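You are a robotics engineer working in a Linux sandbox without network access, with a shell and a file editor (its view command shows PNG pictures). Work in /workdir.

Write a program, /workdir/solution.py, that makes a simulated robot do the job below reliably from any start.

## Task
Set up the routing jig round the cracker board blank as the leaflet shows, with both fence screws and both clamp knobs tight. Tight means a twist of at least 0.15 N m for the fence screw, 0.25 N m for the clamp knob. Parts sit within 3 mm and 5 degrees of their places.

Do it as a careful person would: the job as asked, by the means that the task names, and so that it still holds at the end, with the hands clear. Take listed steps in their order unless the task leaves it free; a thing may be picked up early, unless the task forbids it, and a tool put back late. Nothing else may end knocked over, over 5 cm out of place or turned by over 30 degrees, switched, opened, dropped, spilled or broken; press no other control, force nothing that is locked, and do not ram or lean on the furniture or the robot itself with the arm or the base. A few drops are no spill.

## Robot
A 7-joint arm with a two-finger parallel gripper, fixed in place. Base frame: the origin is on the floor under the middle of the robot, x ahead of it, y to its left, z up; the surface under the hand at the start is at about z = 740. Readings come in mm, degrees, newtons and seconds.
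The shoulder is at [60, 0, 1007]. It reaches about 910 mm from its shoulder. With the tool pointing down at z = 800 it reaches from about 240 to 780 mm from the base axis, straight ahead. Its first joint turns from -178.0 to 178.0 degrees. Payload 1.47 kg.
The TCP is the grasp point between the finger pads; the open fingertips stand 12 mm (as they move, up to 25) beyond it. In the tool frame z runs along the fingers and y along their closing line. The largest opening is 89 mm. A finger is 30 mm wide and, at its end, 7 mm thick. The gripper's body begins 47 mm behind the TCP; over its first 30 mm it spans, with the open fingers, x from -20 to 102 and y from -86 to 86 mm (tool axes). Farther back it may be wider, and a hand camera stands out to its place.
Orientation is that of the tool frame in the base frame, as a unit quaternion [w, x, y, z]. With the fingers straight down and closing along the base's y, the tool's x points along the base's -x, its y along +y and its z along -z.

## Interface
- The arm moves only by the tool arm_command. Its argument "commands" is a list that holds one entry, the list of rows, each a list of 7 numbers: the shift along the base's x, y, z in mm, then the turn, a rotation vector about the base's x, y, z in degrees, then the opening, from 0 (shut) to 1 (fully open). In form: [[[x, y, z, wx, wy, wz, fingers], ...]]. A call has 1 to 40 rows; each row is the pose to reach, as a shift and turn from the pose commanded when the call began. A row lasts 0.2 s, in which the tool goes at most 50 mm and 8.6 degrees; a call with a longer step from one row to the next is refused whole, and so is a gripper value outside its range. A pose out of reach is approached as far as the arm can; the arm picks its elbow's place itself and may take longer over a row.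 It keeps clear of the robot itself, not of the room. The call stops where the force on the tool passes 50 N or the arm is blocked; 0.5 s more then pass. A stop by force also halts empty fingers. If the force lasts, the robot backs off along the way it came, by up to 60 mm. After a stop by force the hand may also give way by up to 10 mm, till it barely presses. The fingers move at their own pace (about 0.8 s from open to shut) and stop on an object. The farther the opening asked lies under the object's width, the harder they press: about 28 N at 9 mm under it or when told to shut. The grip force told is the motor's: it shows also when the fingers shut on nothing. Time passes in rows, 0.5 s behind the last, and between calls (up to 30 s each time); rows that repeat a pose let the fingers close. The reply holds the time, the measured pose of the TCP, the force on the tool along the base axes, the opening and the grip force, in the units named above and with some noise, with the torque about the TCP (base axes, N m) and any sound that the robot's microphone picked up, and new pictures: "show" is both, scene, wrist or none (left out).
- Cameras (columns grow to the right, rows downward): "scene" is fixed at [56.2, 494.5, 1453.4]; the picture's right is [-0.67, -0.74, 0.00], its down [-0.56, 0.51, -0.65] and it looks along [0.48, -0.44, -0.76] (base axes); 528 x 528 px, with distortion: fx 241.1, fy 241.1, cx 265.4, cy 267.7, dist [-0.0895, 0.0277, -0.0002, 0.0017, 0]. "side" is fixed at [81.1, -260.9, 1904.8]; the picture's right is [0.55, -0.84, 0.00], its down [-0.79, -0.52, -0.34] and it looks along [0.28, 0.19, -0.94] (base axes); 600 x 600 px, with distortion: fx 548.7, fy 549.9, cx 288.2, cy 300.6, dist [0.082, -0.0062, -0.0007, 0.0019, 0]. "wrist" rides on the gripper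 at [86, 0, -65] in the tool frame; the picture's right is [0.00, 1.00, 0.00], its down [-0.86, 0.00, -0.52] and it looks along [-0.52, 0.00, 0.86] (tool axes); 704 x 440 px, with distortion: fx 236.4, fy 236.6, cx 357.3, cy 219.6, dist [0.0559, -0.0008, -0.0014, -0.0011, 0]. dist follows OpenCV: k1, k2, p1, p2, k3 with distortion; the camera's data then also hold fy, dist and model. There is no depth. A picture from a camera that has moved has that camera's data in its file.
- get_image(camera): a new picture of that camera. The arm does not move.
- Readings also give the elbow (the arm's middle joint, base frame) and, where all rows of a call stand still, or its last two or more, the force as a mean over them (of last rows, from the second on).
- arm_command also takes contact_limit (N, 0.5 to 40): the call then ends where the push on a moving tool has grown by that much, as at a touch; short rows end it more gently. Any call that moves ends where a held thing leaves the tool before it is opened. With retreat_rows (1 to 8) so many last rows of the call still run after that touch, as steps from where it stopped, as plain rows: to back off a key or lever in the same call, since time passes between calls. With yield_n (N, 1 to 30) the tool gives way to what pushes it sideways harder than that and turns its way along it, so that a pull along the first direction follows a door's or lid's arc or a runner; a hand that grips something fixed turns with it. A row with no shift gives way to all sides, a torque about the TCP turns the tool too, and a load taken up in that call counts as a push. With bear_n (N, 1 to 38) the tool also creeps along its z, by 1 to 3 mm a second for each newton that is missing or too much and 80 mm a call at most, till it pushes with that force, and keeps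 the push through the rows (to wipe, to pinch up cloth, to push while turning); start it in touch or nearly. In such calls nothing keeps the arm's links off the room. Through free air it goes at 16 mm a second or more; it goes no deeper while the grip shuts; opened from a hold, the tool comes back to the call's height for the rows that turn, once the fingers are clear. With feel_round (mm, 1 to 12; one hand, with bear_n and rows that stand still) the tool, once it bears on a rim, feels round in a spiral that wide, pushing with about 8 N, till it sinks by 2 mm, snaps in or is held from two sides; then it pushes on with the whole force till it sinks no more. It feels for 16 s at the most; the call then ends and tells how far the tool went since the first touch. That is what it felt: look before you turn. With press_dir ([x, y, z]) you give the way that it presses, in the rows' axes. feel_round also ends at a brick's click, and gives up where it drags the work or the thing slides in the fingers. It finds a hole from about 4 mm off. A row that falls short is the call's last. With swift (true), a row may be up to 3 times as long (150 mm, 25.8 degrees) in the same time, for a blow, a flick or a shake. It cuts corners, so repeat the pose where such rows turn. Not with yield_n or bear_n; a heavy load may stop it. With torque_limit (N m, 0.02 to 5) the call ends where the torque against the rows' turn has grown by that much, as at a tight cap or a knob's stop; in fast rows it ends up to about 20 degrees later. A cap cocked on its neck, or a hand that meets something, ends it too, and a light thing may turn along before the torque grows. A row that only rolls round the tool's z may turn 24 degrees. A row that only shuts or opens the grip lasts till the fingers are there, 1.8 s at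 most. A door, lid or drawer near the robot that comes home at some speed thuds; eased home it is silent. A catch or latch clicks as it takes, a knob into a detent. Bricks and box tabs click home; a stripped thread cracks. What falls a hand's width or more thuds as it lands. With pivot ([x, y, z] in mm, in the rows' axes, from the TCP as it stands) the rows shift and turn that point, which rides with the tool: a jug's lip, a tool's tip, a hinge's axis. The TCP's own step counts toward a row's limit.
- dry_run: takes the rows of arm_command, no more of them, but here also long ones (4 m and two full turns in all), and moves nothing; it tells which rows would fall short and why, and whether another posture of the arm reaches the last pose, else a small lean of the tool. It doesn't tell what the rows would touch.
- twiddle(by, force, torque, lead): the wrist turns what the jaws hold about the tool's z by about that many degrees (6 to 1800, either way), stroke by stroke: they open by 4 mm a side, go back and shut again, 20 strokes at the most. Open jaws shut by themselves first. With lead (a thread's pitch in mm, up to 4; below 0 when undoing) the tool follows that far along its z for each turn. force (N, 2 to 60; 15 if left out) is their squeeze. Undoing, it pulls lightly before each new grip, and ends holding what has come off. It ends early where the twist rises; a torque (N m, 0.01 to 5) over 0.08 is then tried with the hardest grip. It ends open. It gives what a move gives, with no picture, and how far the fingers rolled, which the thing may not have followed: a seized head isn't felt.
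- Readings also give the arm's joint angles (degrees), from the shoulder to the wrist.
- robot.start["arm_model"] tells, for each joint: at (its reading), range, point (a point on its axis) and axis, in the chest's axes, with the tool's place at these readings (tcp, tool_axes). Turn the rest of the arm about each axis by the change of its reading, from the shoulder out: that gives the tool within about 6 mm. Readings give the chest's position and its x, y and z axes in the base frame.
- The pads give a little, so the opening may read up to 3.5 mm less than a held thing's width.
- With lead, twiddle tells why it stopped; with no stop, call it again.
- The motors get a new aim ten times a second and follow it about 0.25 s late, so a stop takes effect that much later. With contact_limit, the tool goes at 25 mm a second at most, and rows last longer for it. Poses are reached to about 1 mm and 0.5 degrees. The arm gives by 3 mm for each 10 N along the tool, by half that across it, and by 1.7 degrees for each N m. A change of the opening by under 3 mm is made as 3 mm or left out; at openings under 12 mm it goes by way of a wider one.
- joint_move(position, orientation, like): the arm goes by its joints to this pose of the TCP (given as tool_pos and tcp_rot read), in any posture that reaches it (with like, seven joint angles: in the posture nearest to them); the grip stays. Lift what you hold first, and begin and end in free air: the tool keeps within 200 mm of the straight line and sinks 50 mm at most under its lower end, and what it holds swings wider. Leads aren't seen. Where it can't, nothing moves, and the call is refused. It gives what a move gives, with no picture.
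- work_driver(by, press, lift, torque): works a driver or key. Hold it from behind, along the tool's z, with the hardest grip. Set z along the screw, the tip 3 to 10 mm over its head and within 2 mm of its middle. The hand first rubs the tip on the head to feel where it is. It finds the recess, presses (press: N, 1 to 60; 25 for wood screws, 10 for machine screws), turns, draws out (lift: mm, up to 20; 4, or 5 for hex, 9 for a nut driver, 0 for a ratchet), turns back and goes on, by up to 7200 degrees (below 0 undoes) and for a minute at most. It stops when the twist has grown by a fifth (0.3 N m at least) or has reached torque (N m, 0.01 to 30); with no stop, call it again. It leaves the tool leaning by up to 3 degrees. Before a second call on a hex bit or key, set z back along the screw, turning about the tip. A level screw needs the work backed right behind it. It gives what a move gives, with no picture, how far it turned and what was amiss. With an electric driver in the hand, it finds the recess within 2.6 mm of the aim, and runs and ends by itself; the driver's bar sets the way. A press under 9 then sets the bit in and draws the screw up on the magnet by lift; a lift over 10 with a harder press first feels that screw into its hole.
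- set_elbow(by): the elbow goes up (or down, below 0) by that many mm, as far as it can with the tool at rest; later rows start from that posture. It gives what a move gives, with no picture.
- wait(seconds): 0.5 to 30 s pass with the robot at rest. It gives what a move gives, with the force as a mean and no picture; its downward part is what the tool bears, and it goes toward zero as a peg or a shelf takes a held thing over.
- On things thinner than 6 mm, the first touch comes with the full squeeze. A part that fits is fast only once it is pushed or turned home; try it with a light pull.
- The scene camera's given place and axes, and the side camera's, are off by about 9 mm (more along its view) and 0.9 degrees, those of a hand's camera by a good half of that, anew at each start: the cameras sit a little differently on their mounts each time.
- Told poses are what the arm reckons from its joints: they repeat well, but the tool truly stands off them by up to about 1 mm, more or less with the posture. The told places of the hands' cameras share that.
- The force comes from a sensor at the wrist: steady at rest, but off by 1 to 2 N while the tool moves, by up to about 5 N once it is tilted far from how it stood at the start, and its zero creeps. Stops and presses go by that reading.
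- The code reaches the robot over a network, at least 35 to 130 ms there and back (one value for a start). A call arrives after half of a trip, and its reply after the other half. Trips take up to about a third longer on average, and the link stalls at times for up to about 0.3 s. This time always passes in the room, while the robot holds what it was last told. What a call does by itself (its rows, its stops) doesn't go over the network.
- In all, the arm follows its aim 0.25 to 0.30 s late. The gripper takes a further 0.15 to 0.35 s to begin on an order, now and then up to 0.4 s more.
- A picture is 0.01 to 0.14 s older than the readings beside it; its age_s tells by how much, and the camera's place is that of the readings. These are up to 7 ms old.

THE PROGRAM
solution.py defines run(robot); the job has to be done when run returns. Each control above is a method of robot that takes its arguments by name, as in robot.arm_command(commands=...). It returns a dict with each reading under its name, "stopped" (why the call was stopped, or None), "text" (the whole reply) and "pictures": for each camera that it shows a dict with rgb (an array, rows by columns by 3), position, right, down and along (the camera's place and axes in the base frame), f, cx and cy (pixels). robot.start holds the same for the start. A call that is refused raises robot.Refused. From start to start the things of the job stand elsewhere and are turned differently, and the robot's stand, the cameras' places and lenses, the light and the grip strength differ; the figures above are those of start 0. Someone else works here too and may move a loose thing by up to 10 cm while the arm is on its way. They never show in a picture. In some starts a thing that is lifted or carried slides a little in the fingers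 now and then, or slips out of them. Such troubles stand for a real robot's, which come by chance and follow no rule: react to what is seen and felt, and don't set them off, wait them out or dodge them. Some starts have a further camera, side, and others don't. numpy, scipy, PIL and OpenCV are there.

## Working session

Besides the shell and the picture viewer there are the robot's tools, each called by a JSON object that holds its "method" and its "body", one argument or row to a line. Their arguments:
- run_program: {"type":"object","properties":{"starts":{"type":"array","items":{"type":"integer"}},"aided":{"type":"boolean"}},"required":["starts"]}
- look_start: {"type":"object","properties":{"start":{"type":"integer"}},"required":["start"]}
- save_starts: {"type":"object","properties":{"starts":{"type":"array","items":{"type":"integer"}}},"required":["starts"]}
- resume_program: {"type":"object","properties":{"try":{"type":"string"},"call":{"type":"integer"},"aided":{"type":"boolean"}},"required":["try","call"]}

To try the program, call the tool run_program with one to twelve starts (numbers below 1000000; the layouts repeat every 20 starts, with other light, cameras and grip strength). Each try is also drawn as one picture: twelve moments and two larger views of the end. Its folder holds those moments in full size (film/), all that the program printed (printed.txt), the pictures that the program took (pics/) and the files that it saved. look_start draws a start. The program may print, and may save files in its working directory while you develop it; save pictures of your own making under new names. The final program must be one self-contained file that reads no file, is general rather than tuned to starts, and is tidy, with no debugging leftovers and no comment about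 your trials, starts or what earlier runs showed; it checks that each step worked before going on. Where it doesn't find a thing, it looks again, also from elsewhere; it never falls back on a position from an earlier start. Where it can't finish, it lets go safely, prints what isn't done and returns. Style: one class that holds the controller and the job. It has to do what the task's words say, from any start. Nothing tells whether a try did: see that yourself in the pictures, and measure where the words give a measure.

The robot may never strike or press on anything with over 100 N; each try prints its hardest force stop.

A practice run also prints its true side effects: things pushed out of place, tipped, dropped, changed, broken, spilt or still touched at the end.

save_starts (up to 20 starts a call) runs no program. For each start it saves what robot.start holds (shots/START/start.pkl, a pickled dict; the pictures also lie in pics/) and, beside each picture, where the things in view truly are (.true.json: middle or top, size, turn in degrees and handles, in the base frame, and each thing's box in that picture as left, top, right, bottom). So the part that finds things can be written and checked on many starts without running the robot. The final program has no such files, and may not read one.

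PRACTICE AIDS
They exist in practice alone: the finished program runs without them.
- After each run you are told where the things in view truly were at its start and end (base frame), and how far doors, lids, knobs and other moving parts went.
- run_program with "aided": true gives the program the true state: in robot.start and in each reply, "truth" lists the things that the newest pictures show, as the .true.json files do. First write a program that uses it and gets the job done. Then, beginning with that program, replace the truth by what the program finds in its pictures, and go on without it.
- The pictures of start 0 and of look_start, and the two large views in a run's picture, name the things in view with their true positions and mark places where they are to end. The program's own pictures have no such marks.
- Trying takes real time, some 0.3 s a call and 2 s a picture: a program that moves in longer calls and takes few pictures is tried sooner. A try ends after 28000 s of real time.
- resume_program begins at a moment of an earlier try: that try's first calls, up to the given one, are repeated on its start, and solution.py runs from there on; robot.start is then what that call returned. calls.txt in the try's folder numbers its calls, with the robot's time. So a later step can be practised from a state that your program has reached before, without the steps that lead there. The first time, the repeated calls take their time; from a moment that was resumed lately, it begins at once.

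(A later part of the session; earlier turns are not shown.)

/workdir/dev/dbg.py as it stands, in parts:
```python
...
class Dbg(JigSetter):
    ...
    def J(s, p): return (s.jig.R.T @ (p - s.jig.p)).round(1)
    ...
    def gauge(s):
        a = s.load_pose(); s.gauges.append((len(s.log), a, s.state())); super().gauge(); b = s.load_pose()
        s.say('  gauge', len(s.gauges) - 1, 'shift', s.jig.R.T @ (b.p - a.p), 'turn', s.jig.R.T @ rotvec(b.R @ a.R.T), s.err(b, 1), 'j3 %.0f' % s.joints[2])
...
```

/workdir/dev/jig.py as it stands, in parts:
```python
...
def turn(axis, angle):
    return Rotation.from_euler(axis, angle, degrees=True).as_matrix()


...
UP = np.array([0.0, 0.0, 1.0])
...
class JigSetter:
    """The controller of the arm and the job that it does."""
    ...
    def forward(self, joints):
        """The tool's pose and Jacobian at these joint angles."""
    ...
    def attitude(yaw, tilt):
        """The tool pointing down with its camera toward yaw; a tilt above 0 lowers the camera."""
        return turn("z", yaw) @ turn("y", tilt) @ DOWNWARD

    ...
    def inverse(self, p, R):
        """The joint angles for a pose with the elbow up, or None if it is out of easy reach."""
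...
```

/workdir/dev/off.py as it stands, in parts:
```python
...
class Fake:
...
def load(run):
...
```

```bash
cd /workdir/runs; grep -n twiddle 00[89]_start11/solution.py 01[012]_start11/solution.py | cut -c1-220; grep -n -i -B1 -A1 "roll" 009_start11/printed.txt | cut -c1-260 | head -40; sed -n 51,75p 018_start0/ev.txt | grep -v STOP | cut -c1-700; grep -v STOP 018_start43/ev.txt | sed -n 8,42p | cut -c1-400
```

```text
009_start11/solution.py:86:        b.note(robot.twiddle(by=1800,force=15,torque=.25,lead=1.25)); b.say('tw'); print(b.last['joint angles'][6]); b.tr('screw')
011_start11/solution.py:81:        b.note(robot.twiddle(by=1800,force=25,torque=.45,lead=1.25)); b.say('tw'); print(b.last['joint angles'][6],b.last['tcp_rot'])
3-at head 121.5 [516.8, 49.8, 811.3] F [0.3, 0.2, 0.0] T [-0.03, 0.04, -0.01] w 26.7 0.0 []
4:tw 182.8 [516.3, 50.1, 807.0] F [0.1, 0.2, 0.2] T [-0.03, 0.01, 0.0] w 20.1 0.1 ['mean force: [0.17, 0.06, 0.01]', 'fingers rolled: 960.0', 'strokes: 6']
5-154.3
6-TRUTH [('fence screw', [277.0, -457.0, 754.0], 135.0, 83), ('fence screw', [517.0, 50.0, 773.0], 47.0, 0)]
7:tw 230.1 [516.5, 50.4, 805.1] F [0.2, 0.0, 0.2] T [0.01, 0.03, 0.0] w 20.1 0.0 ['mean force: [0.41, 0.01, 0.23]', 'fingers rolled: 412.0', 'strokes: 5', 'stopped: it turns too hard, or the strokes slip, at about 0.19 N m']
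8-68.6
9-TRUTH [('fence screw', [277.0, -457.0, 754.0], 135.0, 83), ('fence screw', [517.0, 50.0, 771.0], -79.0, 0)]
10:tw 256.8 [515.6, 50.1, 807.1] F [0.1, 0.0, 0.1] T [0.01, 0.01, 0.0] w 20.7 0.0 ['mean force: [0.14, 0.02, 0.15]', 'fingers rolled: 121.0', 'strokes: 4', 'stopped: the twist at the wrist rose to the torque asked for']
11-14.7
--
24-chest axes: [[1.0, 0.0, 0.0], [0.0, 1.0, 0.0], [0.0, 0.0, 1.0]]
25:fingers rolled: 121.0
26-strokes: 4
#338 874s   gripped 12.8 off [-0.3  0.1  1.4] F [-0.3  0.5 -0.7]
#346 887s   gauge 2 shift [-0.1  0.  -7.9] turn [-1.   2.4  0. ] err [-0.6  1.1 -8.2] t2 j3 106
#399 951s   gauge 3 shift [0.4 0.5 0.7] turn [ 0.9 -2.  -0.1] err [ 0.2 -0.  -7.3] t3 j3 106
#447 1010s   gauge 4 shift [0.5 0.3 1. ] turn [ 0.5 -1.3 -0. ] err [ 0.5 -0.6 -6.3] t1 j3 105
#500 1073s   gauge 5 shift [0.5 0.3 0.6] turn [ 0.7 -1.9 -0. ] err [ 0.1 -1.2 -6. ] t2 j3 105
#86 175s  inspect 2 fence 0.87 [ 0.1 44.   9.8] t2 y-0.2 err [ 0.8 -0.1 -0.8] t0
#86 175s == screw (45, 57, 11) 223s real
#93 187s  inspect 3 screw 0.86 [ 445.  -132.3   -5.4] t83 y122.6 err [-0.2 -0.4  0.1] t83
#93 187s  RELAY cost 8.4 tilt 30 wr -63 open 24/13 load [20.  -0.  16.9] drop 0.0 gap 1.1 -> tilt 30 wr -80 [ -0.  -55.    5.6]
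#111 224s   gripped 12.8 off [0.6 0.3 0.5] F [-0.5 -0.3  0. ]
#125 252s  inspect 4 screw 0.75 [  0.8 -54.5   5.6] t83 y138.5 err [ 0.7 -0.3  0.1] t83
#125 252s  SEAT cost 17.6 tilt 20 wr 97 open 29/13 load [-7.6  0.  28.6] drop 10.1 gap 1.3 -> tilt -63 wr -44 
#143 275s   gripped 12.8 off [-0.2  0.8 -0.1] F [ 0.4  0.  -0.1]
#151 289s   gauge 1 shift [ 0.4  0.7 -1.4] turn [ 1. -1.  0.] err [ 0.7 -0.8 -1.5] t2 j3 29
#168 310s   insert True [0  0 16.3][-0 0 -0] [0.1 -0 16.3][-0 0 -0] [0.2 0 7.9][-0 0 -0]
#177 327s   scan 6 [45.2 57.  13.8] (160, 160) screw:0.81,0.45
#177 327s  inspect 5 NONE for screw 0.36 [45.2 57.  13.8] t0 y30.3 err [ 1.   0.2 -2.8] t0
#184 341s   scan 8 [-100.8  -74.3   25. ] (160, 160) screw:0.81,0.52
#184 341s  inspect 7 NONE for screw 0.38 [-100.8  -74.3   25. ] t70 y1.4 err [-195.1   10.6    8.4] t0
#191 356s   scan 10 [-117.9 -231.2   -0.2] (160, 160) screw:0.81,0.50
#191 356s  inspect 9 NONE for screw 0.42 [-117.9 -231.2   -0.2] t25 y1.2 err [-318.2  -88.3  -16.7] t0
#198 372s   scan 12 [-268.4 -246.8   -3.7] (160, 160) screw:0.81,0.40
#198 372s  inspect 11 NONE for screw 0.42 [-268.4 -246.8   -3.7] t6 y-2.5 err [-435.7    7.1  -20.3] t0
#205 391s  inspect 13 screw 0.83 [ 529.6 -112.6   -5.4] t83 y111.9 err [ 0.6 -0.2  0.1] t83
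#205 391s  RELAY cost 4.9 tilt -0 wr 88 open 29/13 load [-8.9  0.  22.8] drop 0.0 gap 3.5 -> tilt -0 wr 18 [ -0.  -55.    5.6]
#219 421s   gripped 12.8 off [ 0.3 -0.2 -0.3] F [-0.3  0.4  0.1]
#233 451s  inspect 14 screw 0.71 [  0.4 -55.    5.6] t83 y123.9 err [ 0.1 -0.3  0.1] t83
#233 451s  SEAT cost 16.1 tilt 20 wr 17 open 29/13 load [-7.6 -0.  28.6] drop 10.1 gap 1.3 -> tilt -63 wr -38 
#250 475s   gripped 12.8 off [-0.3 -0.8  0.1] F [ 0.2 -0.6  0.5]
#257 486s   gauge 2 shift [-0.7 -0.8 -4.7] turn [-0.1 -0.  -0.1] err [-1.4 -0.7 -5. ] t0 j3 -78
#306 548s   gauge 3 shift [0.3 0.2 0.6] turn [ 0.9 -1.  -0.1] err [-0.7 -0.1 -5. ] t0 j3 -78
#359 614s   gauge 4 shift [0.4 0.4 0.5] turn [ 1.4 -1.5  0. ] err [-0.6 -0.5 -3.9] t2 j3 -77
#410 678s   gauge 5 shift [-0.3 -0.1 -2.4] turn [-2.3  2.6 -0. ] err [-0.6 -0.5 -6.8] t4 j3 -76
#463 744s   gauge 6 shift [0.2 0.1 0.8] turn [ 1.2 -1.3 -0. ] err [-0.4  0.3 -6.1] t1 j3 -78
#511 805s   insert False [0.4 -0.1 29.1][-1 -0 1] [-1.3 0.7 29 ][-0 -0 0] [0.8 0.2 29.3][-0 0 0] [-0.4 -0.6 29 ][-1 -0 0] [-0.5 1.3 29.1][-0 -0 0] [1.4 -0.7 29.2][-0 0 0] [-0.4 -0.7 28.8][-0 -0 1] [-1.9 1.6 30 ][-0 0 0] [2.1 0.7 30 ][-0 -0 0] [-1.4 -0.7 29 ][2 0 1] [-0.5 -0.9 28.8][-0 0 0] [0.3 2.5 30 ][-0 -0 1] [0.8 -1.6 30.1][-1 1 1] [0.9 -1.5 30.3][0 0 0] [-2  1.2 30.2][0 -0 0] [3.1 0.7 30.3][-
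#511 805s   put aside
#527 835s  inspect 15 screw 0.74 [  0.3 -54.7  17. ] t0 y-6.8 err [ 0.2 -0.1 -0.6] t0
#527 835s  SEAT cost 3.2 tilt -0 wr -0 open 29/13 load [-0.  -0.  32.7] drop 0.0 gap 20.0 -> tilt -0 wr -5 
#541 868s   gripped 12.8 off [ 0.2 -0.7  0.4] F [-0.6  0.1 -0.4]
#548 877s   gauge 7 shift [ 0.1  0.2 -0.2] turn [ 0.7 -0.3 -0. ] err [ 1.  -0.7 -0.1] t2 j3 -0
```

```bash
cd /workdir
cat > solution.py <<'EOF'
import numpy as np
from scipy.spatial.transform import Rotation as Ro
np.set_printoptions(suppress=True, precision=2, linewidth=200)
class B:
    def __init__(s,r): s.r=r; s.note(r.start); s.o=0.0
    def note(s,x):
        s.x=x; s.p=np.array(x['tool_pos']); s.R=Ro.from_quat(np.roll(x['tcp_rot'],-1)); return x
    def cmd(s,rows,**k): return s.note(s.r.arm_command(commands=[[[float(v) for v in r]+[s.o] for r in rows]],**k))
    def go(s,p,R=None,**k):
        d=np.array(p)-s.p; w=np.zeros(3) if R is None else (R*s.R.inv()).as_rotvec(degrees=True)
        n=int(max(np.linalg.norm(d)/20,np.linalg.norm(w)/7))+1
        return s.cmd([np.r_[d,w]*(i+1)/n for i in range(n)],**k)
    def grip(s,w): s.o=w/89; s.cmd([np.zeros(6)]*2)
    def roll(s,a,step,**k):
        n=int(np.ceil(abs(a)/step)); return s.cmd([[0,0,0,0,0,a*(i+1)/n] for i in range(n)],**k)
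    def say(s,t):
        x=s.x; print(t,'%.0fs'%x['clock'],s.p,'j7 %.0f j3 %.0f'%(x['joint angles'][6],x['joint angles'][2]),'F',x['wrist_force'],'Tz',x['torque'][2],'w',x['width'],x['grasp_force'],(x['stopped'] or '')[:60],[l for l in x['text'].split('\n') if 'ound' in l or 'strokes' in l])
def run(robot):
    b=B(robot); print('arm_model' in robot.start)
    R=Ro.from_euler('z',45,degrees=True)*Ro.from_matrix(np.diag([1.,-1,-1]))
    c=np.array([535.6,338.0,805.6])
    b.go([b.p[0],b.p[1],900]); b.go(c+[0,0,70],R); b.grip(25)
    j=b.x['joint angles'][6]; b.roll(j+140,22); b.say('wound')
    for i in range(3): b.go(c+[0,0,20])
    b.go(c,contact_limit=4); b.go(c); b.say('down')
    for k in range(8):
        b.grip(0); j=b.x['joint angles'][6]
        b.roll(-280,20,torque_limit=0.1); b.say('roll')
        if b.x['stopped']: break
        b.grip(24); b.roll(b.x['joint angles'][6]-j,23); b.go(c)
    b.grip(24); b.roll(b.x['joint angles'][6]+60,23); b.go(c); b.grip(0); b.say('regrip')
    for k in range(10):
        b.roll(-4,2); b.say('r4')
    b.roll(-40,4,torque_limit=0.2); b.say('lim')
    b.grip(24); b.go(c); b.grip(0); b.roll(-40,2,torque_limit=0.19); b.say('lim2')
    b.grip(24); b.go(c+[0,0,2]); b.grip(0); b.roll(-40,2); b.say('shallow')
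    b.grip(24); b.go(c)
    for f,t in ((15,.19),(25,.19),(60,.19)):
        b.go(c); b.note(robot.twiddle(by=200,force=f,torque=t,lead=0.1)); b.say('tw%d'%f); b.o=b.x['width']/89
    b.grip(26); b.go(c+[0,0,60])
EOF
```

```text
(no output)
```

{"method": "resume_program", "body": {
  "try": "018_start42",
  "call": 168,
  "aided": true
}}

```text
start 42: the program ran to its end; ended at 438 s after 49 calls; force stops 0; side effects: none; picture: runs/019_start42/film.png
truly, at the start (base frame, mm): routing jig base middle [463.0, 329.0, 783.0], turned -45.0 degrees; drilled fence middle [64.0, 501.0, 759.0], turned -42.0 degrees; stop peg middle [493.0, 75.0, 754.0], turned 28.0 degrees; stop peg middle [806.0, 105.0, 763.0], turned -135.0 degrees; stop peg middle [651.0, -86.0, 763.0], turned 23.0 degrees; cracker board blank middle [130.0, 574.0, 759.0], turned -42.0 degrees; trough template middle [215.0, 667.0, 767.0], turned -42.0 degrees; heel post middle [651.0, 67.0, 772.0], turned 172.0 degrees; hold-down bar middle [686.0, 99.0, 757.0], turned -45.0 degrees; heel post middle [602.0, 103.0, 772.0], turned -50.0 degrees; hold-down bar middle [739.0, 152.0, 757.0], turned -45.0 degrees; fence screw middle [679.0, -134.0, 754.0], turned -104.0 degrees; fence screw middle [745.0, -163.0, 751.0], turned -82.0 degrees; clamp knob middle [546.0, -45.0, 756.0], turned 145.0 degrees; clamp knob middle [774.0, -6.0, 762.0], turned -159.0 degrees; second routing jig parts board middle [725.0, 32.0, 764.0], turned -45.0 degrees
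truly, at the end (base frame, mm): routing jig base middle [463.0, 329.0, 783.0], turned -45.0 degrees; drilled fence middle [494.0, 360.0, 770.0], turned -45.0 degrees; stop peg middle [493.0, 75.0, 754.0], turned 28.0 degrees; stop peg middle [806.0, 105.0, 763.0], turned -135.0 degrees; stop peg middle [651.0, -86.0, 763.0], turned 23.0 degrees; cracker board blank middle [130.0, 574.0, 759.0], turned -42.0 degrees; trough template middle [215.0, 667.0, 767.0], turned -42.0 degrees; heel post middle [651.0, 67.0, 772.0], turned 172.0 degrees; hold-down bar middle [686.0, 99.0, 757.0], turned -45.0 degrees; heel post middle [602.0, 103.0, 772.0], turned -50.0 degrees; hold-down bar middle [739.0, 152.0, 757.0], turned -45.0 degrees; fence screw middle [535.0, 337.0, 771.0], turned 112.0 degrees; fence screw middle [745.0, -163.0, 751.0], turned -83.0 degrees; clamp knob middle [546.0, -45.0, 756.0], turned 145.0 degrees; clamp knob middle [774.0, -6.0, 762.0], turned -159.0 degrees; leaflet middle [641.0, 496.0, 873.0], turned -42.0 degrees
True
wound 320s [536.2 338.9 875.8] j7 -132 j3 16 F [0.1, -0.3, 0.5] Tz 0.01 w 24.9 0.0  []
down 325s [535.5 338.5 805.7] j7 -131 j3 15 F [-0.2, -0.3, 0.3] Tz 0.01 w 24.9 0.0  []
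roll 332s [535.7 337.6 805.1] j7 124 j3 -37 F [0.1, -2.7, 0.0] Tz 0.04 w 12.8 27.7  []
roll 343s [535.1 336.9 805.1] j7 143 j3 -41 F [0.2, -1.9, 0.2] Tz -0.03 w 13.3 28.4 stopped in row 14: the torque grew by the amount asked; the  []
regrip 349s [535.7 337.8 805.3] j7 -41 j3 -2 F [-1.1, -0.3, 0.3] Tz 0.02 w 13.3 28.0  []
r4 350s [535.7 337.8 805.3] j7 -38 j3 -4 F [-0.9, -0.5, 0.3] Tz 0.03 w 13.3 27.4  []
r4 351s [535.7 337.8 805.3] j7 -34 j3 -5 F [-0.5, -0.6, 0.1] Tz 0.02 w 13.3 27.9  []
r4 352s [535.7 337.9 805.2] j7 -31 j3 -6 F [-0.2, -0.7, 0.5] Tz 0.02 w 13.3 27.8  []
r4 353s [535.7 337.9 805.2] j7 -27 j3 -6 F [-0.4, -0.2, 0.4] Tz 0.02 w 13.3 28.1  []
r4 354s [535.7 337.9 805.2] j7 -23 j3 -7 F [-0.2, -0.6, 0.2] Tz 0.02 w 13.3 28.0  []
r4 355s [535.7 337.8 805.2] j7 -19 j3 -8 F [-0.3, -0.6, 0.1] Tz 0.02 w 13.3 27.9  []
r4 356s [535.7 337.8 805.2] j7 -16 j3 -8 F [-0.7, -0.3, 0.2] Tz 0.03 w 13.3 28.2  []
r4 357s [535.7 337.8 805.2] j7 -12 j3 -9 F [-0.1, -1.0, 0.3] Tz 0.03 w 13.3 27.7  []
r4 358s [535.7 337.8 805.2] j7 -9 j3 -10 F [0.0, -0.6, 0.1] Tz 0.02 w 13.3 27.9  []
r4 359s [535.7 337.8 805.2] j7 -5 j3 -10 F [-0.4, -0.2, 0.1] Tz 0.02 w 13.3 27.4  []
lim 362s [535.7 337.8 805.1] j7 32 j3 -17 F [0.0, -0.3, 0.3] Tz 0.06 w 13.3 28.1  []
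lim2 370s [535.2 338.2 806. ] j7 68 j3 -26 F [-0.2, -0.8, 0.4] Tz 0.03 w 13.3 28.1  []
shallow 379s [535.6 337.5 807.1] j7 104 j3 -33 F [-2.9, -2.7, 1.4] Tz 0.01 w 12.8 27.5  []
tw15 398s [535.7 338.3 805.4] j7 127 j3 -27 F [-0.2, -0.2, 0.2] Tz 0.02 w 20.0 0.0  ['strokes: 2']
tw25 416s [535.4 337.4 805.4] j7 148 j3 -26 F [-0.4, -0.2, 0.0] Tz 0.02 w 20.0 0.0  ['strokes: 2']
tw60 435s [535.4 337.5 805.4] j7 167 j3 -27 F [-0.4, -0.3, 0.5] Tz 0.02 w 20.0 0.2  ['strokes: 2']
```

```bash
cd /workdir; python - <<'EOF'
s=open('solution.py').read()
a=s.index("    for k in range(8):")
s=s[:a]+'''    for k in range(7):
        b.grip(0); j=b.x['joint angles'][6]
        b.roll(-280,20,torque_limit=0.13); b.say('roll')
        if b.x['stopped']:
            b.roll(-4,2); b.say('chk')
            if b.x['torque'][2]>0.08: break
        b.grip(24); b.roll(b.x['joint angles'][6]-j,23); b.go(c)
    b.grip(24); b.roll(b.x['joint angles'][6]+100,23); b.go(c); b.grip(0); b.say('regrip')
    for k in range(12):
        b.roll(-3,1.5); b.say('r3')
    b.grip(24); b.go(c); b.grip(0); b.roll(-40,2,torque_limit=0.19); b.say('lim2')
    b.grip(24); b.go(c); b.grip(0); b.roll(-30,3); b.say('slip')
    b.grip(24); b.go(c+[0,0,2.5]); b.grip(0); b.roll(-30,3); b.say('shallow')
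    b.grip(24); b.go(c)
    for f,t in ((15,.19),(60,.19)):
        b.go(c); b.note(robot.twiddle(by=100,force=f,torque=t,lead=0.1)); b.say('tw%d'%f); b.o=b.x['width']/89
    b.grip(26); b.go(c+[0,0,60])
'''
s=s.replace("(x['stopped'] or '')[:60]","(x['stopped'] or '')[:70]")
open('solution.py','w').write(s)
EOF
```

```text
(no output)
```

{"method": "resume_program", "body": {
  "try": "018_start42",
  "call": 168
}}

```text
start 42: the program ran to its end; ended at 462 s after 74 calls; force stops 0; side effects: none; picture: runs/020_start42/film.png
truly, at the start (base frame, mm): routing jig base middle [463.0, 329.0, 783.0], turned -45.0 degrees; drilled fence middle [64.0, 501.0, 759.0], turned -42.0 degrees; stop peg middle [493.0, 75.0, 754.0], turned 28.0 degrees; stop peg middle [806.0, 105.0, 763.0], turned -135.0 degrees; stop peg middle [651.0, -86.0, 763.0], turned 23.0 degrees; cracker board blank middle [130.0, 574.0, 759.0], turned -42.0 degrees; trough template middle [215.0, 667.0, 767.0], turned -42.0 degrees; heel post middle [651.0, 67.0, 772.0], turned 172.0 degrees; hold-down bar middle [686.0, 99.0, 757.0], turned -45.0 degrees; heel post middle [602.0, 103.0, 772.0], turned -50.0 degrees; hold-down bar middle [739.0, 152.0, 757.0], turned -45.0 degrees; fence screw middle [679.0, -134.0, 754.0], turned -104.0 degrees; fence screw middle [745.0, -163.0, 751.0], turned -82.0 degrees; clamp knob middle [546.0, -45.0, 756.0], turned 145.0 degrees; clamp knob middle [774.0, -6.0, 762.0], turned -159.0 degrees; second routing jig parts board middle [725.0, 32.0, 764.0], turned -45.0 degrees
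truly, at the end (base frame, mm): routing jig base middle [463.0, 329.0, 783.0], turned -45.0 degrees; drilled fence middle [494.0, 360.0, 770.0], turned -45.0 degrees; stop peg middle [493.0, 75.0, 754.0], turned 28.0 degrees; stop peg middle [806.0, 105.0, 763.0], turned -135.0 degrees; stop peg middle [651.0, -86.0, 763.0], turned 23.0 degrees; cracker board blank middle [130.0, 574.0, 759.0], turned -42.0 degrees; trough template middle [215.0, 667.0, 767.0], turned -42.0 degrees; heel post middle [651.0, 67.0, 772.0], turned 172.0 degrees; hold-down bar middle [686.0, 99.0, 757.0], turned -45.0 degrees; heel post middle [602.0, 103.0, 772.0], turned -50.0 degrees; hold-down bar middle [739.0, 152.0, 757.0], turned -45.0 degrees; fence screw middle [535.0, 337.0, 771.0], turned -46.0 degrees; fence screw middle [745.0, -163.0, 751.0], turned -83.0 degrees; clamp knob middle [546.0, -45.0, 756.0], turned 145.0 degrees; clamp knob middle [774.0, -6.0, 762.0], turned -159.0 degrees; leaflet middle [641.0, 496.0, 873.0], turned -42.0 degrees
w 24.9 0.0  []
roll 331s [535.6 337.5 805.1] j7 123 j3 -38 F [0.4, -3.3, 0.3] Tz 0.04 w 12.8 27.7  []
roll 342s [535.3 337.2 805.1] j7 116 j3 -37 F [0.3, -1.3, 0.2] Tz 0.0 w 12.8 28.2 stopped in row 14: the torque grew by the amount asked; the commanded  []
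chk 343s [535.3 337.2 805.1] j7 120 j3 -38 F [0.2, -1.3, 0.4] Tz 0.03 w 13.3 28.1  []
roll 355s [535.4 337.7 805.2] j7 168 j3 -46 F [-3.0, -3.1, 0.6] Tz 0.05 w 12.8 27.9  []
roll 367s [534.1 337.5 805.6] j7 176 j3 -93 F [1.5, -4.9, 1.1] Tz 0.0 w 13.3 27.5  []
roll 378s [534.3 337.6 804.9] j7 176 j3 -93 F [-4.2, -4.1, 0.1] Tz 0.05 w 13.3 28.2  []
roll 387s [535.4 337.1 807.3] j7 56 j3 -92 F [-1.2, -0.6, 1.9] Tz -0.04 w 11.6 27.8 stopped in row 8: the torque grew by the amount asked; the commanded p []
chk 388s [535.4 337.  807.6] j7 59 j3 -91 F [-0.7, -0.8, 2.6] Tz 0.16 w 11.6 28.1  []
regrip 394s [535.3 338.1 805.1] j7 -99 j3 -87 F [-1.7, -0.9, 0.2] Tz 0.03 w 12.8 27.9  []
r3 394s [535.3 338.1 805.1] j7 -97 j3 -87 F [-0.5, -0.4, 0.4] Tz 0.14 w 13.3 28.2  []
r3 396s [535.3 338.3 805. ] j7 -94 j3 -87 F [-0.4, 0.0, 0.3] Tz 0.14 w 13.3 28.1  []
r3 396s [535.4 338.3 805. ] j7 -90 j3 -87 F [-0.2, -0.4, 0.4] Tz 0.14 w 13.3 27.6  []
r3 398s [535.4 338.3 805. ] j7 -88 j3 -87 F [-0.1, -0.3, 0.0] Tz 0.11 w 13.3 28.0  []
r3 398s [535.5 338.3 805. ] j7 -84 j3 -87 F [-0.1, -0.2, 0.0] Tz 0.08 w 13.3 27.8  []
r3 400s [535.5 338.4 805. ] j7 -82 j3 -88 F [0.2, -0.2, 0.2] Tz 0.06 w 12.8 27.9  []
r3 400s [535.6 338.4 805. ] j7 -78 j3 -88 F [-0.2, -0.2, 0.2] Tz 0.05 w 12.8 28.5  []
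r3 402s [535.7 338.5 805. ] j7 -76 j3 -88 F [-0.1, -0.4, 0.1] Tz 0.06 w 12.8 27.8  []
r3 402s [535.7 338.5 805. ] j7 -73 j3 -88 F [0.0, -0.5, 0.0] Tz 0.09 w 12.8 27.9  []
r3 403s [535.8 338.6 805. ] j7 -70 j3 -87 F [-0.1, -0.1, 0.1] Tz 0.11 w 12.8 27.5  []
r3 404s [535.8 338.4 805. ] j7 -67 j3 -87 F [-0.3, -0.8, 0.3] Tz 0.12 w 12.8 27.8  []
r3 405s [535.9 338.4 805. ] j7 -64 j3 -88 F [0.1, -0.2, 0.4] Tz 0.12 w 13.3 27.9  []
lim2 411s [535.4 337.5 807.3] j7 -56 j3 -88 F [0.3, -0.4, 0.8] Tz 0.07 w 11.6 28.0 stopped in row 5: the torque grew by the amount asked; the commanded p []
slip 418s [535.9 337.8 805. ] j7 -27 j3 -88 F [-0.4, -0.5, 0.2] Tz 0.08 w 13.3 27.9  []
shallow 425s [535.2 337.5 808.2] j7 3 j3 -90 F [-0.3, -0.7, 0.1] Tz 0.09 w 11.3 28.3  []
tw15 438s [535.2 338.5 805.4] j7 111 j3 -63 F [-0.3, -0.6, 0.2] Tz 0.01 w 20.0 0.0  ['strokes: 2']
tw60 459s [536.  338.5 805.3] j7 175 j3 -50 F [-0.2, -0.2, 0.6] Tz 0.01 w 20.0 0.1  ['strokes: 3']
```

```bash
cd /workdir
grep -h "hex key" all_truth.txt | awk '{print $5,$6,$7,$11}' | tr -d '[],' | awk '{printf "%d ", sqrt(($1-60)^2+$2^2)}'; echo
python - <<'EOF'
s=open('/workdir/solution.py').read()
a=s.index("def run(robot):")
s=s[:a]+'''def run(robot):
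    b=B(robot)
    def yaw(t,show='scene'):
        x=b.cmd([np.zeros(6)],show=show)
        print('   ',t,[(o['name'][-5:],o['centre'],o['yaw'],o['tilt']) for o in x['truth'] if 'key' in o['name'] or ('screw' in o['name'] and abs(o['centre'][1])<100)])
    D=Ro.from_matrix(np.diag([1.,-1,-1]))
    c=np.array([517.2,-40.0,806.0])
    b.go([b.p[0],b.p[1],900]); b.go(c+[0,0,70],D); b.grip(25)
    b.roll(b.x['joint angles'][6]+120,22); R0=b.R
    for i in range(3): b.go(c+[0,0,20])
    b.go(c,contact_limit=4); b.go(c); yaw('start','both')
    def back(z=0):
        b.grip(24); d=(R0*b.R.inv()).as_rotvec(degrees=True)[2]%360; b.roll(d if d<340 else d-360,23); b.go(c+[0,0,z]); b.go(c+[0,0,z]); b.grip(0)
    b.grip(0)
    for k in range(7):
        b.roll(-240,20); b.say('roll'); yaw(k); back()
    for z,step in ((0,2),(0,8),(2.5,2),(2.5,8),(2.5,20),(4,8)):
        back(z); b.roll(-60,step); b.say('z%s step%s'%(z,step)); yaw('')
    b.grip(26); b.go(c+[0,0,130]); 
    k=np.array([495,-470,850.0]); Rk=Ro.from_euler('z',-90,degrees=True)*D
    b.go(c+[0,0,130],D); b.go(k+[0,0,90],Rk); b.grip(38)
    for i in range(2): b.go(k+[0,0,40],Rk)
    yaw('over key','wrist'); b.go(k,contact_limit=4); b.go(k,Rk); b.grip(0); b.say('key'); k=b.p
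    b.go(k+[0,0,70],contact_limit=20); b.say('up'); yaw('lifted','both')
    top=np.array([517.2,-40.0,k[2]+788-749])
    b.go(top+[0,0,50],Rk)
    for i in range(3): b.go(top+[0,0,6],Rk)
    yaw('over screw','both')
    b.note(robot.work_driver(by=40,press=10,lift=5,torque=0.1)); b.say('wd'); print(b.x['text'][-400:]); yaw('')
    for i in range(14):
        b.roll(-2,1); b.say('r'); yaw('')
        if b.x['torque'][2]>0.6: break
    b.roll(2,1); b.go(b.p+[0,0,50]); yaw('out','both')
'''
s=s.replace("print(t,'%.0fs'%x['clock'],s.p,'j7 %.0f j3 %.0f'%(x['joint angles'][6],x['joint angles'][2]),'F',x['wrist_force'],'Tz',x['torque'][2],'w',x['width'],x['grasp_force'],(x['stopped'] or '')[:70],[l for l in x['text'].split('\\n') if 'ound' in l or 'strokes' in l])","print(t,s.p,'F',x['wrist_force'],'Tz',x['torque'][2],'w',x['width'],x['grasp_force'],(x['stopped'] or '')[:50],*[l for l in x['text'].split('\\n') if 'sound' in l],end='')")
open('/workdir/solution.py','w').write(s)
EOF
grep -n "def say" -A2 solution.py | cut -c1-200
```

```text
640 640 748 717 696 
16:    def say(s,t):
17-        x=s.x; print(t,s.p,'F',x['wrist_force'],'Tz',x['torque'][2],'w',x['width'],x['grasp_force'],(x['stopped'] or '')[:50],*[l for l in x['text'].split('\n') if 'sound' in l],end='')
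18-def run(robot):
```

{"method": "resume_program", "body": {
  "try": "018_start0",
  "call": 234,
  "aided": true
}}

```text
start 0: the program ran to its end; ended at 659 s after 153 calls; force stops 0; side effects: trough key is still touched; picture: runs/021_start0/film.png
truly, at the start (base frame, mm): routing jig base middle [460.0, 5.0, 783.0], turned -90.0 degrees; drilled fence middle [349.0, 361.0, 759.0], turned -103.0 degrees; stop peg middle [584.0, -222.0, 754.0], turned 113.0 degrees; stop peg middle [275.0, -275.0, 763.0], turned -126.0 degrees; stop peg middle [542.0, -413.0, 763.0], turned -47.0 degrees; cracker board blank middle [473.0, 424.0, 759.0], turned -95.0 degrees; trough template middle [599.0, 414.0, 767.0], turned -95.0 degrees; heel post middle [304.0, -374.0, 772.0], turned -99.0 degrees; hold-down bar middle [450.0, -338.0, 757.0], turned 86.0 degrees; heel post middle [396.0, -307.0, 772.0], turned 55.0 degrees; hold-down bar middle [530.0, -315.0, 757.0], turned -90.0 degrees; fence screw middle [388.0, -537.0, 754.0], turned -117.0 degrees; clamp knob middle [381.0, -397.0, 762.0], turned 13.0 degrees; clamp knob middle [419.0, -479.0, 762.0], turned 23.0 degrees; orange tee hex key middle [495.0, -470.0, 797.0], turned -90.0 degrees; second routing jig parts board middle [435.0, -390.0, 764.0], turned -90.0 degrees
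truly, at the end (base frame, mm): routing jig base middle [460.0, 5.0, 783.0], turned -90.0 degrees; drilled fence middle [504.0, 5.0, 770.0], turned -90.0 degrees; stop peg middle [275.0, -275.0, 763.0], turned -126.0 degrees; stop peg middle [542.0, -413.0, 763.0], turned -47.0 degrees; cracker board blank middle [473.0, 424.0, 759.0], turned -95.0 degrees; trough template middle [599.0, 414.0, 767.0], turned -95.0 degrees; heel post middle [304.0, -374.0, 772.0], turned -99.0 degrees; hold-down bar middle [450.0, -338.0, 757.0], turned 86.0 degrees; heel post middle [396.0, -307.0, 772.0], turned 55.0 degrees; hold-down bar middle [530.0, -315.0, 757.0], turned -90.0 degrees; fence screw middle [388.0, -537.0, 754.0], turned -117.0 degrees; fence screw middle [538.0, -62.0, 776.0], turned 136.0 degrees; clamp knob middle [381.0, -397.0, 762.0], turned 13.0 degrees; clamp knob middle [419.0, -479.0, 762.0], turned 23.0 degrees; orange tee hex key middle [517.0, -40.0, 842.0], turned -25.0 degrees; leaflet middle [674.0, 26.0, 873.0], turned -88.0 degrees
0.0, 0.0], [0.0, 1.0, 0.0], [0.0, 0.0, 1.0]]
turned: 0.0
stopped: the bit has found no recess
     [('screw', [538.0, -62.0, 776.0], 136.0, 133), ('x key', [517.0, -39.0, 793.0], 1.0, 1)]
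r [517.6 -39.  846. ] F [-0.2, 0.5, -0.6] Tz -0.02 w 20.0 28.0      [('screw', [538.0, -62.0, 776.0], 136.0, 133), ('x key', [517.0, -39.0, 793.0], -1.0, 1)]
r [517.6 -39.  846. ] F [0.2, 0.6, -0.2] Tz -0.02 w 20.0 28.2      [('screw', [538.0, -62.0, 776.0], 136.0, 133), ('x key', [517.0, -39.0, 793.0], -3.0, 1)]
r [517.6 -38.9 846. ] F [-0.1, 0.6, -0.5] Tz -0.02 w 20.0 28.1      [('screw', [538.0, -62.0, 776.0], 136.0, 133), ('x key', [517.0, -39.0, 793.0], -5.0, 1)]
r [517.6 -38.9 846. ] F [0.1, 0.6, -0.1] Tz -0.02 w 20.0 27.8      [('screw', [538.0, -62.0, 776.0], 136.0, 133), ('x key', [517.0, -39.0, 793.0], -7.0, 1)]
r [517.6 -38.9 846. ] F [-0.2, 0.3, -0.2] Tz -0.02 w 20.0 28.2      [('screw', [538.0, -62.0, 776.0], 136.0, 133), ('x key', [517.0, -39.0, 793.0], -9.0, 1)]
r [517.7 -38.9 846. ] F [0.1, 0.5, -0.6] Tz -0.02 w 20.0 27.8      [('screw', [538.0, -62.0, 776.0], 136.0, 133), ('x key', [517.0, -39.0, 793.0], -11.0, 1)]
r [517.7 -38.9 846. ] F [-0.2, 0.8, -0.4] Tz -0.02 w 20.0 27.9      [('screw', [538.0, -62.0, 776.0], 136.0, 133), ('x key', [517.0, -39.0, 793.0], -13.0, 1)]
r [517.6 -39.  846. ] F [-0.1, 0.3, -0.3] Tz -0.02 w 20.0 27.7      [('screw', [538.0, -62.0, 776.0], 136.0, 133), ('x key', [517.0, -39.0, 793.0], -15.0, 1)]
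r [517.6 -38.9 846. ] F [-0.2, 0.6, -0.3] Tz -0.02 w 20.0 27.9      [('screw', [538.0, -62.0, 776.0], 136.0, 133), ('x key', [517.0, -39.0, 793.0], -17.0, 1)]
r [516.8 -39.7 846.1] F [0.3, 0.9, -0.5] Tz -0.02 w 20.0 28.1      [('screw', [538.0, -62.0, 776.0], 136.0, 133), ('x key', [517.0, -40.0, 793.0], -19.0, 1)]
r [516.8 -39.8 846.1] F [0.1, 0.6, 0.1] Tz -0.03 w 20.0 27.6      [('screw', [538.0, -62.0, 776.0], 136.0, 133), ('x key', [517.0, -40.0, 793.0], -21.0, 1)]
r [516.8 -39.8 846.1] F [0.0, 0.5, -0.5] Tz -0.02 w 20.0 27.8      [('screw', [538.0, -62.0, 776.0], 136.0, 133), ('x key', [517.0, -40.0, 793.0], -23.0, 1)]
r [517.  -39.7 846.1] F [-0.8, 0.4, -0.1] Tz -0.02 w 20.0 28.0      [('screw', [538.0, -62.0, 776.0], 136.0, 133), ('x key', [517.0, -40.0, 793.0], -25.0, 1)]
r [517.1 -39.6 846.1] F [-0.2, 0.2, 0.1] Tz -0.02 w 20.0 28.4      [('screw', [538.0, -62.0, 776.0], 136.0, 133), ('x key', [517.0, -40.0, 793.0], -27.0, 1)]
    out [('screw', [538.0, -62.0, 776.0], 136.0, 132), ('x key', [517.0, -40.0, 842.0], -25.0, 1)]
```

```bash
cd /workdir; head -24 runs/021_start0/printed.txt | cut -c1-260; ls runs/021_start0/pics | tail -22 | grep png | tr '\n' ' '
```

```text
    start [('screw', [542.0, -47.0, 774.0], 58.0, 125)]
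roll [517.4 -40.2 809.5] F [-0.3, 0.0, 0.8] Tz -0.01 w 0.0 20.8 stopped in row 3: the held thing left the tool; th    0 [('screw', [528.0, -60.0, 783.0], 39.0, 90)]
roll [516.6 -39.9 805.9] F [-0.2, 0.1, -0.5] Tz -0.01 w 0.0 23.0     1 [('screw', [539.0, -58.0, 776.0], 110.0, 132)]
roll [517.6 -39.9 806.8] F [0.0, 0.5, 0.2] Tz -0.01 w 0.0 22.7     2 [('screw', [538.0, -61.0, 776.0], 131.0, 133)]
roll [517.5 -40.2 806.1] F [-0.3, 0.4, 0.0] Tz -0.02 w 0.0 22.8     3 [('screw', [538.0, -62.0, 776.0], 135.0, 133)]
roll [517.9 -40.1 806.2] F [-0.5, 0.0, 0.2] Tz -0.01 w 0.0 22.4     4 [('screw', [538.0, -62.0, 776.0], 136.0, 133)]
roll [517.6 -40.6 805.8] F [0.0, 0.0, 0.0] Tz -0.02 w 0.0 22.2     5 [('screw', [538.0, -62.0, 776.0], 136.0, 133)]
roll [516.9 -39.4 805.5] F [-0.2, 0.4, -0.4] Tz -0.02 w 0.0 22.4     6 [('screw', [538.0, -62.0, 776.0], 136.0, 133)]
z0 step2 [516.6 -39.3 805.7] F [-0.4, 0.3, -0.1] Tz -0.02 w 0.0 22.6      [('screw', [538.0, -62.0, 776.0], 136.0, 133)]
z0 step8 [517.2 -40.1 806. ] F [-0.3, 0.3, 0.1] Tz -0.02 w 0.0 22.6      [('screw', [538.0, -62.0, 776.0], 136.0, 133)]
z2.5 step2 [517.2 -40.  808.1] F [-0.4, 0.6, 0.1] Tz -0.02 w 0.0 22.6      [('screw', [538.0, -62.0, 776.0], 136.0, 133)]
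z2.5 step8 [517.2 -39.4 809.3] F [-0.4, -0.3, 0.2] Tz -0.02 w 0.0 23.2      [('screw', [538.0, -62.0, 776.0], 136.0, 133)]
z2.5 step20 [516.6 -40.3 808. ] F [-0.2, 0.7, 0.0] Tz -0.02 w 0.0 22.4      [('screw', [538.0, -62.0, 776.0], 136.0, 133)]
z4 step8 [517.3 -40.2 810.1] F [-0.1, 0.0, 0.0] Tz -0.02 w 0.0 22.8      [('screw', [538.0, -62.0, 776.0], 136.0, 133)]
    over key [('screw', [538.0, -62.0, 776.0], 136.0, 133), ('x key', [495.0, -470.0, 797.0], -90.0, 0)]
key [ 494.6 -469.7  850. ] F [-0.2, 0.6, -0.2] Tz -0.02 w 20.0 27.6 up [ 495.2 -469.8  920.5] F [-0.2, 0.2, -1.0] Tz -0.02 w 20.0 28.4     lifted [('screw', [538.0, -62.0, 776.0], 136.0, 133), ('x key', [496.0, -470.0, 867.0], -90.0, 0)]
    over screw [('screw', [538.0, -62.0, 776.0], 136.0, 133), ('x key', [517.0, -39.0, 842.0], -90.0, 1)]
wd [517.5 -38.9 846. ] F [-0.5, -0.1, -0.4] Tz -0.02 w 20.0 27.6 the bit has found no recess 846.0]
tcp_rot: [0.01, 1.0, 0.008, -0.006]
wrist_force: [-0.5, -0.1, -0.4]
mean force: [0.13, 0.98, 2.29]
torque: [0.05, -0.06, -0.02]
width: 20.0
grasp_force: 27.6
406_scene.png 408_scene.png 410_scene.png 412_scene.png 414_scene.png 416_scene.png 418_scene.png 420_scene.png 422_scene.png 425_scene.png 425_wrist.png 
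```

```bash
cd /workdir; ls runs/021_start0/pics | grep wrist.png | tail -5 | tr '\n' ' '; python - <<'EOF'
import cv2,glob,numpy as np
F=sorted(glob.glob('runs/021_start0/pics/*_wrist.png'))[-4:-1]
ims=[cv2.resize(cv2.imread(f)[60:400,200:510],None,fx=2,fy=2,interpolation=cv2.INTER_CUBIC) for f in F]
cv2.imwrite('/tmp/a.png',np.hstack(ims))
EOF
```

```text
281_wrist.png 381_wrist.png 386_wrist.png 391_wrist.png 425_wrist.png 
```

View /tmp/a.png

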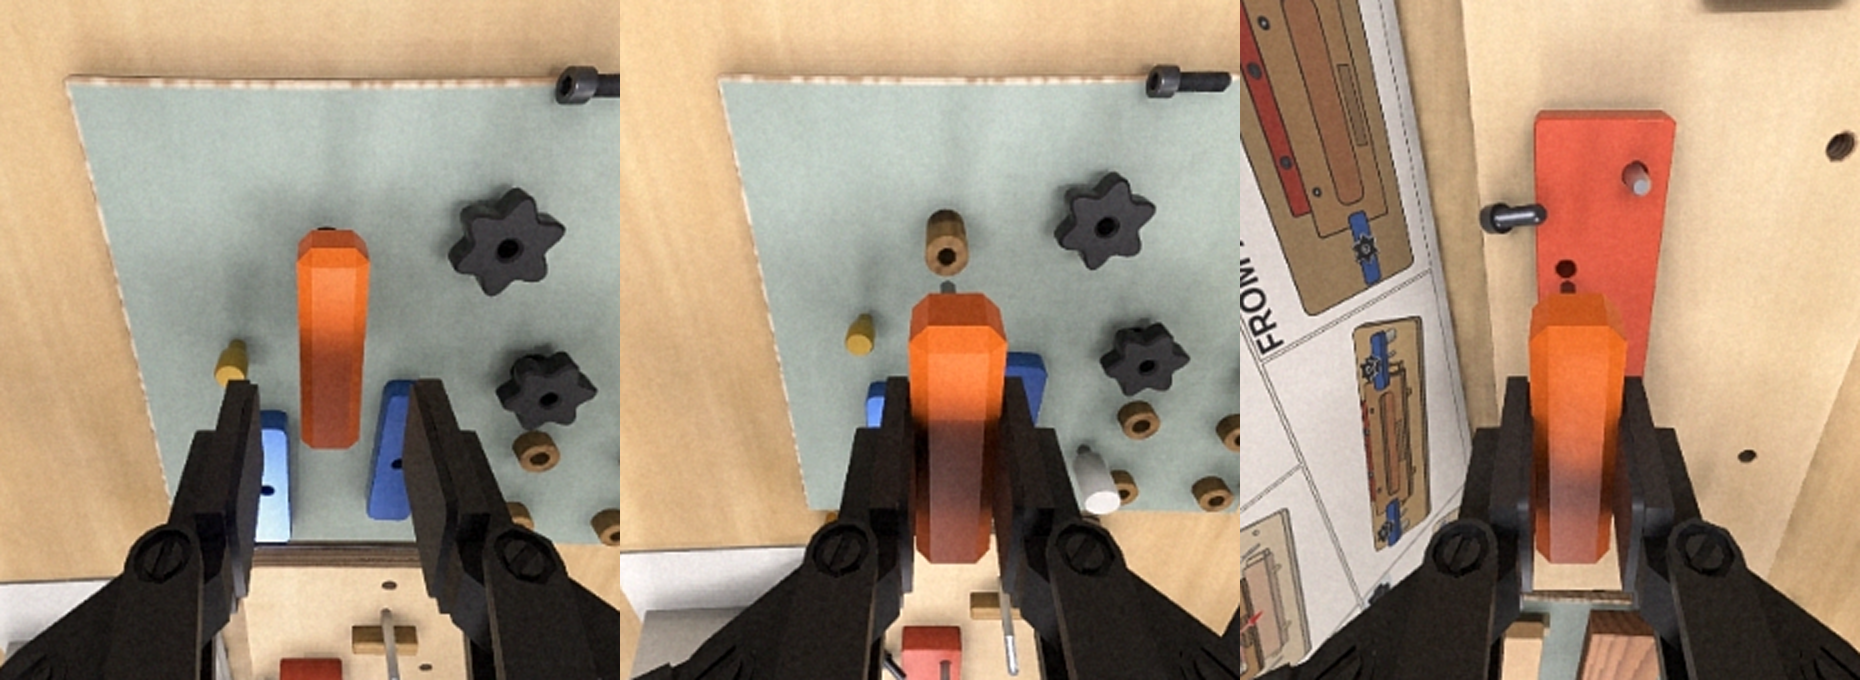

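```bash
cd /workdir/dev; cat > o10.py <<'EOF'
from off import *
import re
txt=open('../all_truth.txt').read().split('== ')[1:]
for blk in txt:
    L=blk.split('\n'); rows=[]; n=int(L[0].split()[0])
    for l in L[1:]:
        m=re.match(r'\s+(.*?) (\[.*?\]) (\[.*?\]) (\S+) (\S+)',l)
        if m: rows.append((m[1].split()[-1],np.array(eval(m[2])),float(m[4]),float(m[5])))
    b=[r for r in rows if r[0]=='base'][0]; J=turn('z',b[2])
    if J[:,1]@b[1]<0: J=J@turn('z',180)
    f=Fake(); f.start=pickle.load(open(f'../shots/{n}/start.pkl','rb')); s=JigSetter(f)
    k=[r for r in rows if r[0]=='key']
    p=k[0][1].copy() if k else b[1]+J@(475,35,0); p[2]=850
    ok=[t for t in range(-30,31,2) for y in (0,180) if s.inverse(p,J@s.attitude(y,t)) is not None and s.inverse(p+55*UP,J@s.attitude(y,t)) is not None]
    print(n,b[1][:2],b[2],'seen' if k else '',(J.T@(p-b[1])).round(0)[:2],'r %.0f'%np.linalg.norm((p-s.shoulder)[:2]),'tilt',min(ok,key=abs) if ok else None)
# true stretch
q=np.array([0,80,0,5,0,90,0.]); 
for j4 in (21,15,10,5,0):
    q[3]=j4; p,R,_=s.forward(q); print(j4,np.linalg.norm(p-247*R[:,2]-s.shoulder).round(1),end='; ')
EOF
python o10.py
```

```text
0 [460.   5.] -90.0 seen [475.  35.] r 640 tilt 0
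1 [460.   5.] -90.0 seen [475.  35.] r 640 tilt 0
2 [463. 329.] -45.0  [475.  35.] r 764 tilt -20
3 [463. 329.] -45.0  [475.  35.] r 764 tilt -20
4 [392. 400.] -45.0  [475.  35.] r 698 tilt 0
5 [510. -95.] -90.0  [475.  35.] r 748 tilt -12
6 [460.   5.] -90.0  [475.  35.] r 641 tilt 0
7 [510. -45.] -90.0  [475.  35.] r 711 tilt -2
8 [510. -95.] -90.0 seen [475.  35.] r 748 tilt -12
9 [392. 400.] -45.0  [475.  35.] r 698 tilt 0
10 [460. -95.] -90.0  [475.  35.] r 717 tilt -4
11 [460.   5.] -90.0  [475.  35.] r 640 tilt 0
12 [510. -45.] -90.0  [475.  35.] r 711 tilt -2
13 [428. 364.] -45.0  [475.  35.] r 731 tilt -8
14 [510. -45.] -90.0  [475.  35.] r 711 tilt -2
15 [ 510. -145.] -90.0  [475.  35.] r 787 tilt -24
16 [510.   5.] -90.0  [475.  35.] r 676 tilt 0
17 [460. -95.] -90.0 seen [475.  35.] r 717 tilt -4
18 [510.   5.] -90.0 seen [502.  38.] r 696 tilt 0
19 [ 510. -145.] -90.0  [475.  35.] r 787 tilt -24
21 723.3; 15 722.5; 10 720.3; 5 716.8; 0 712.0; 
```

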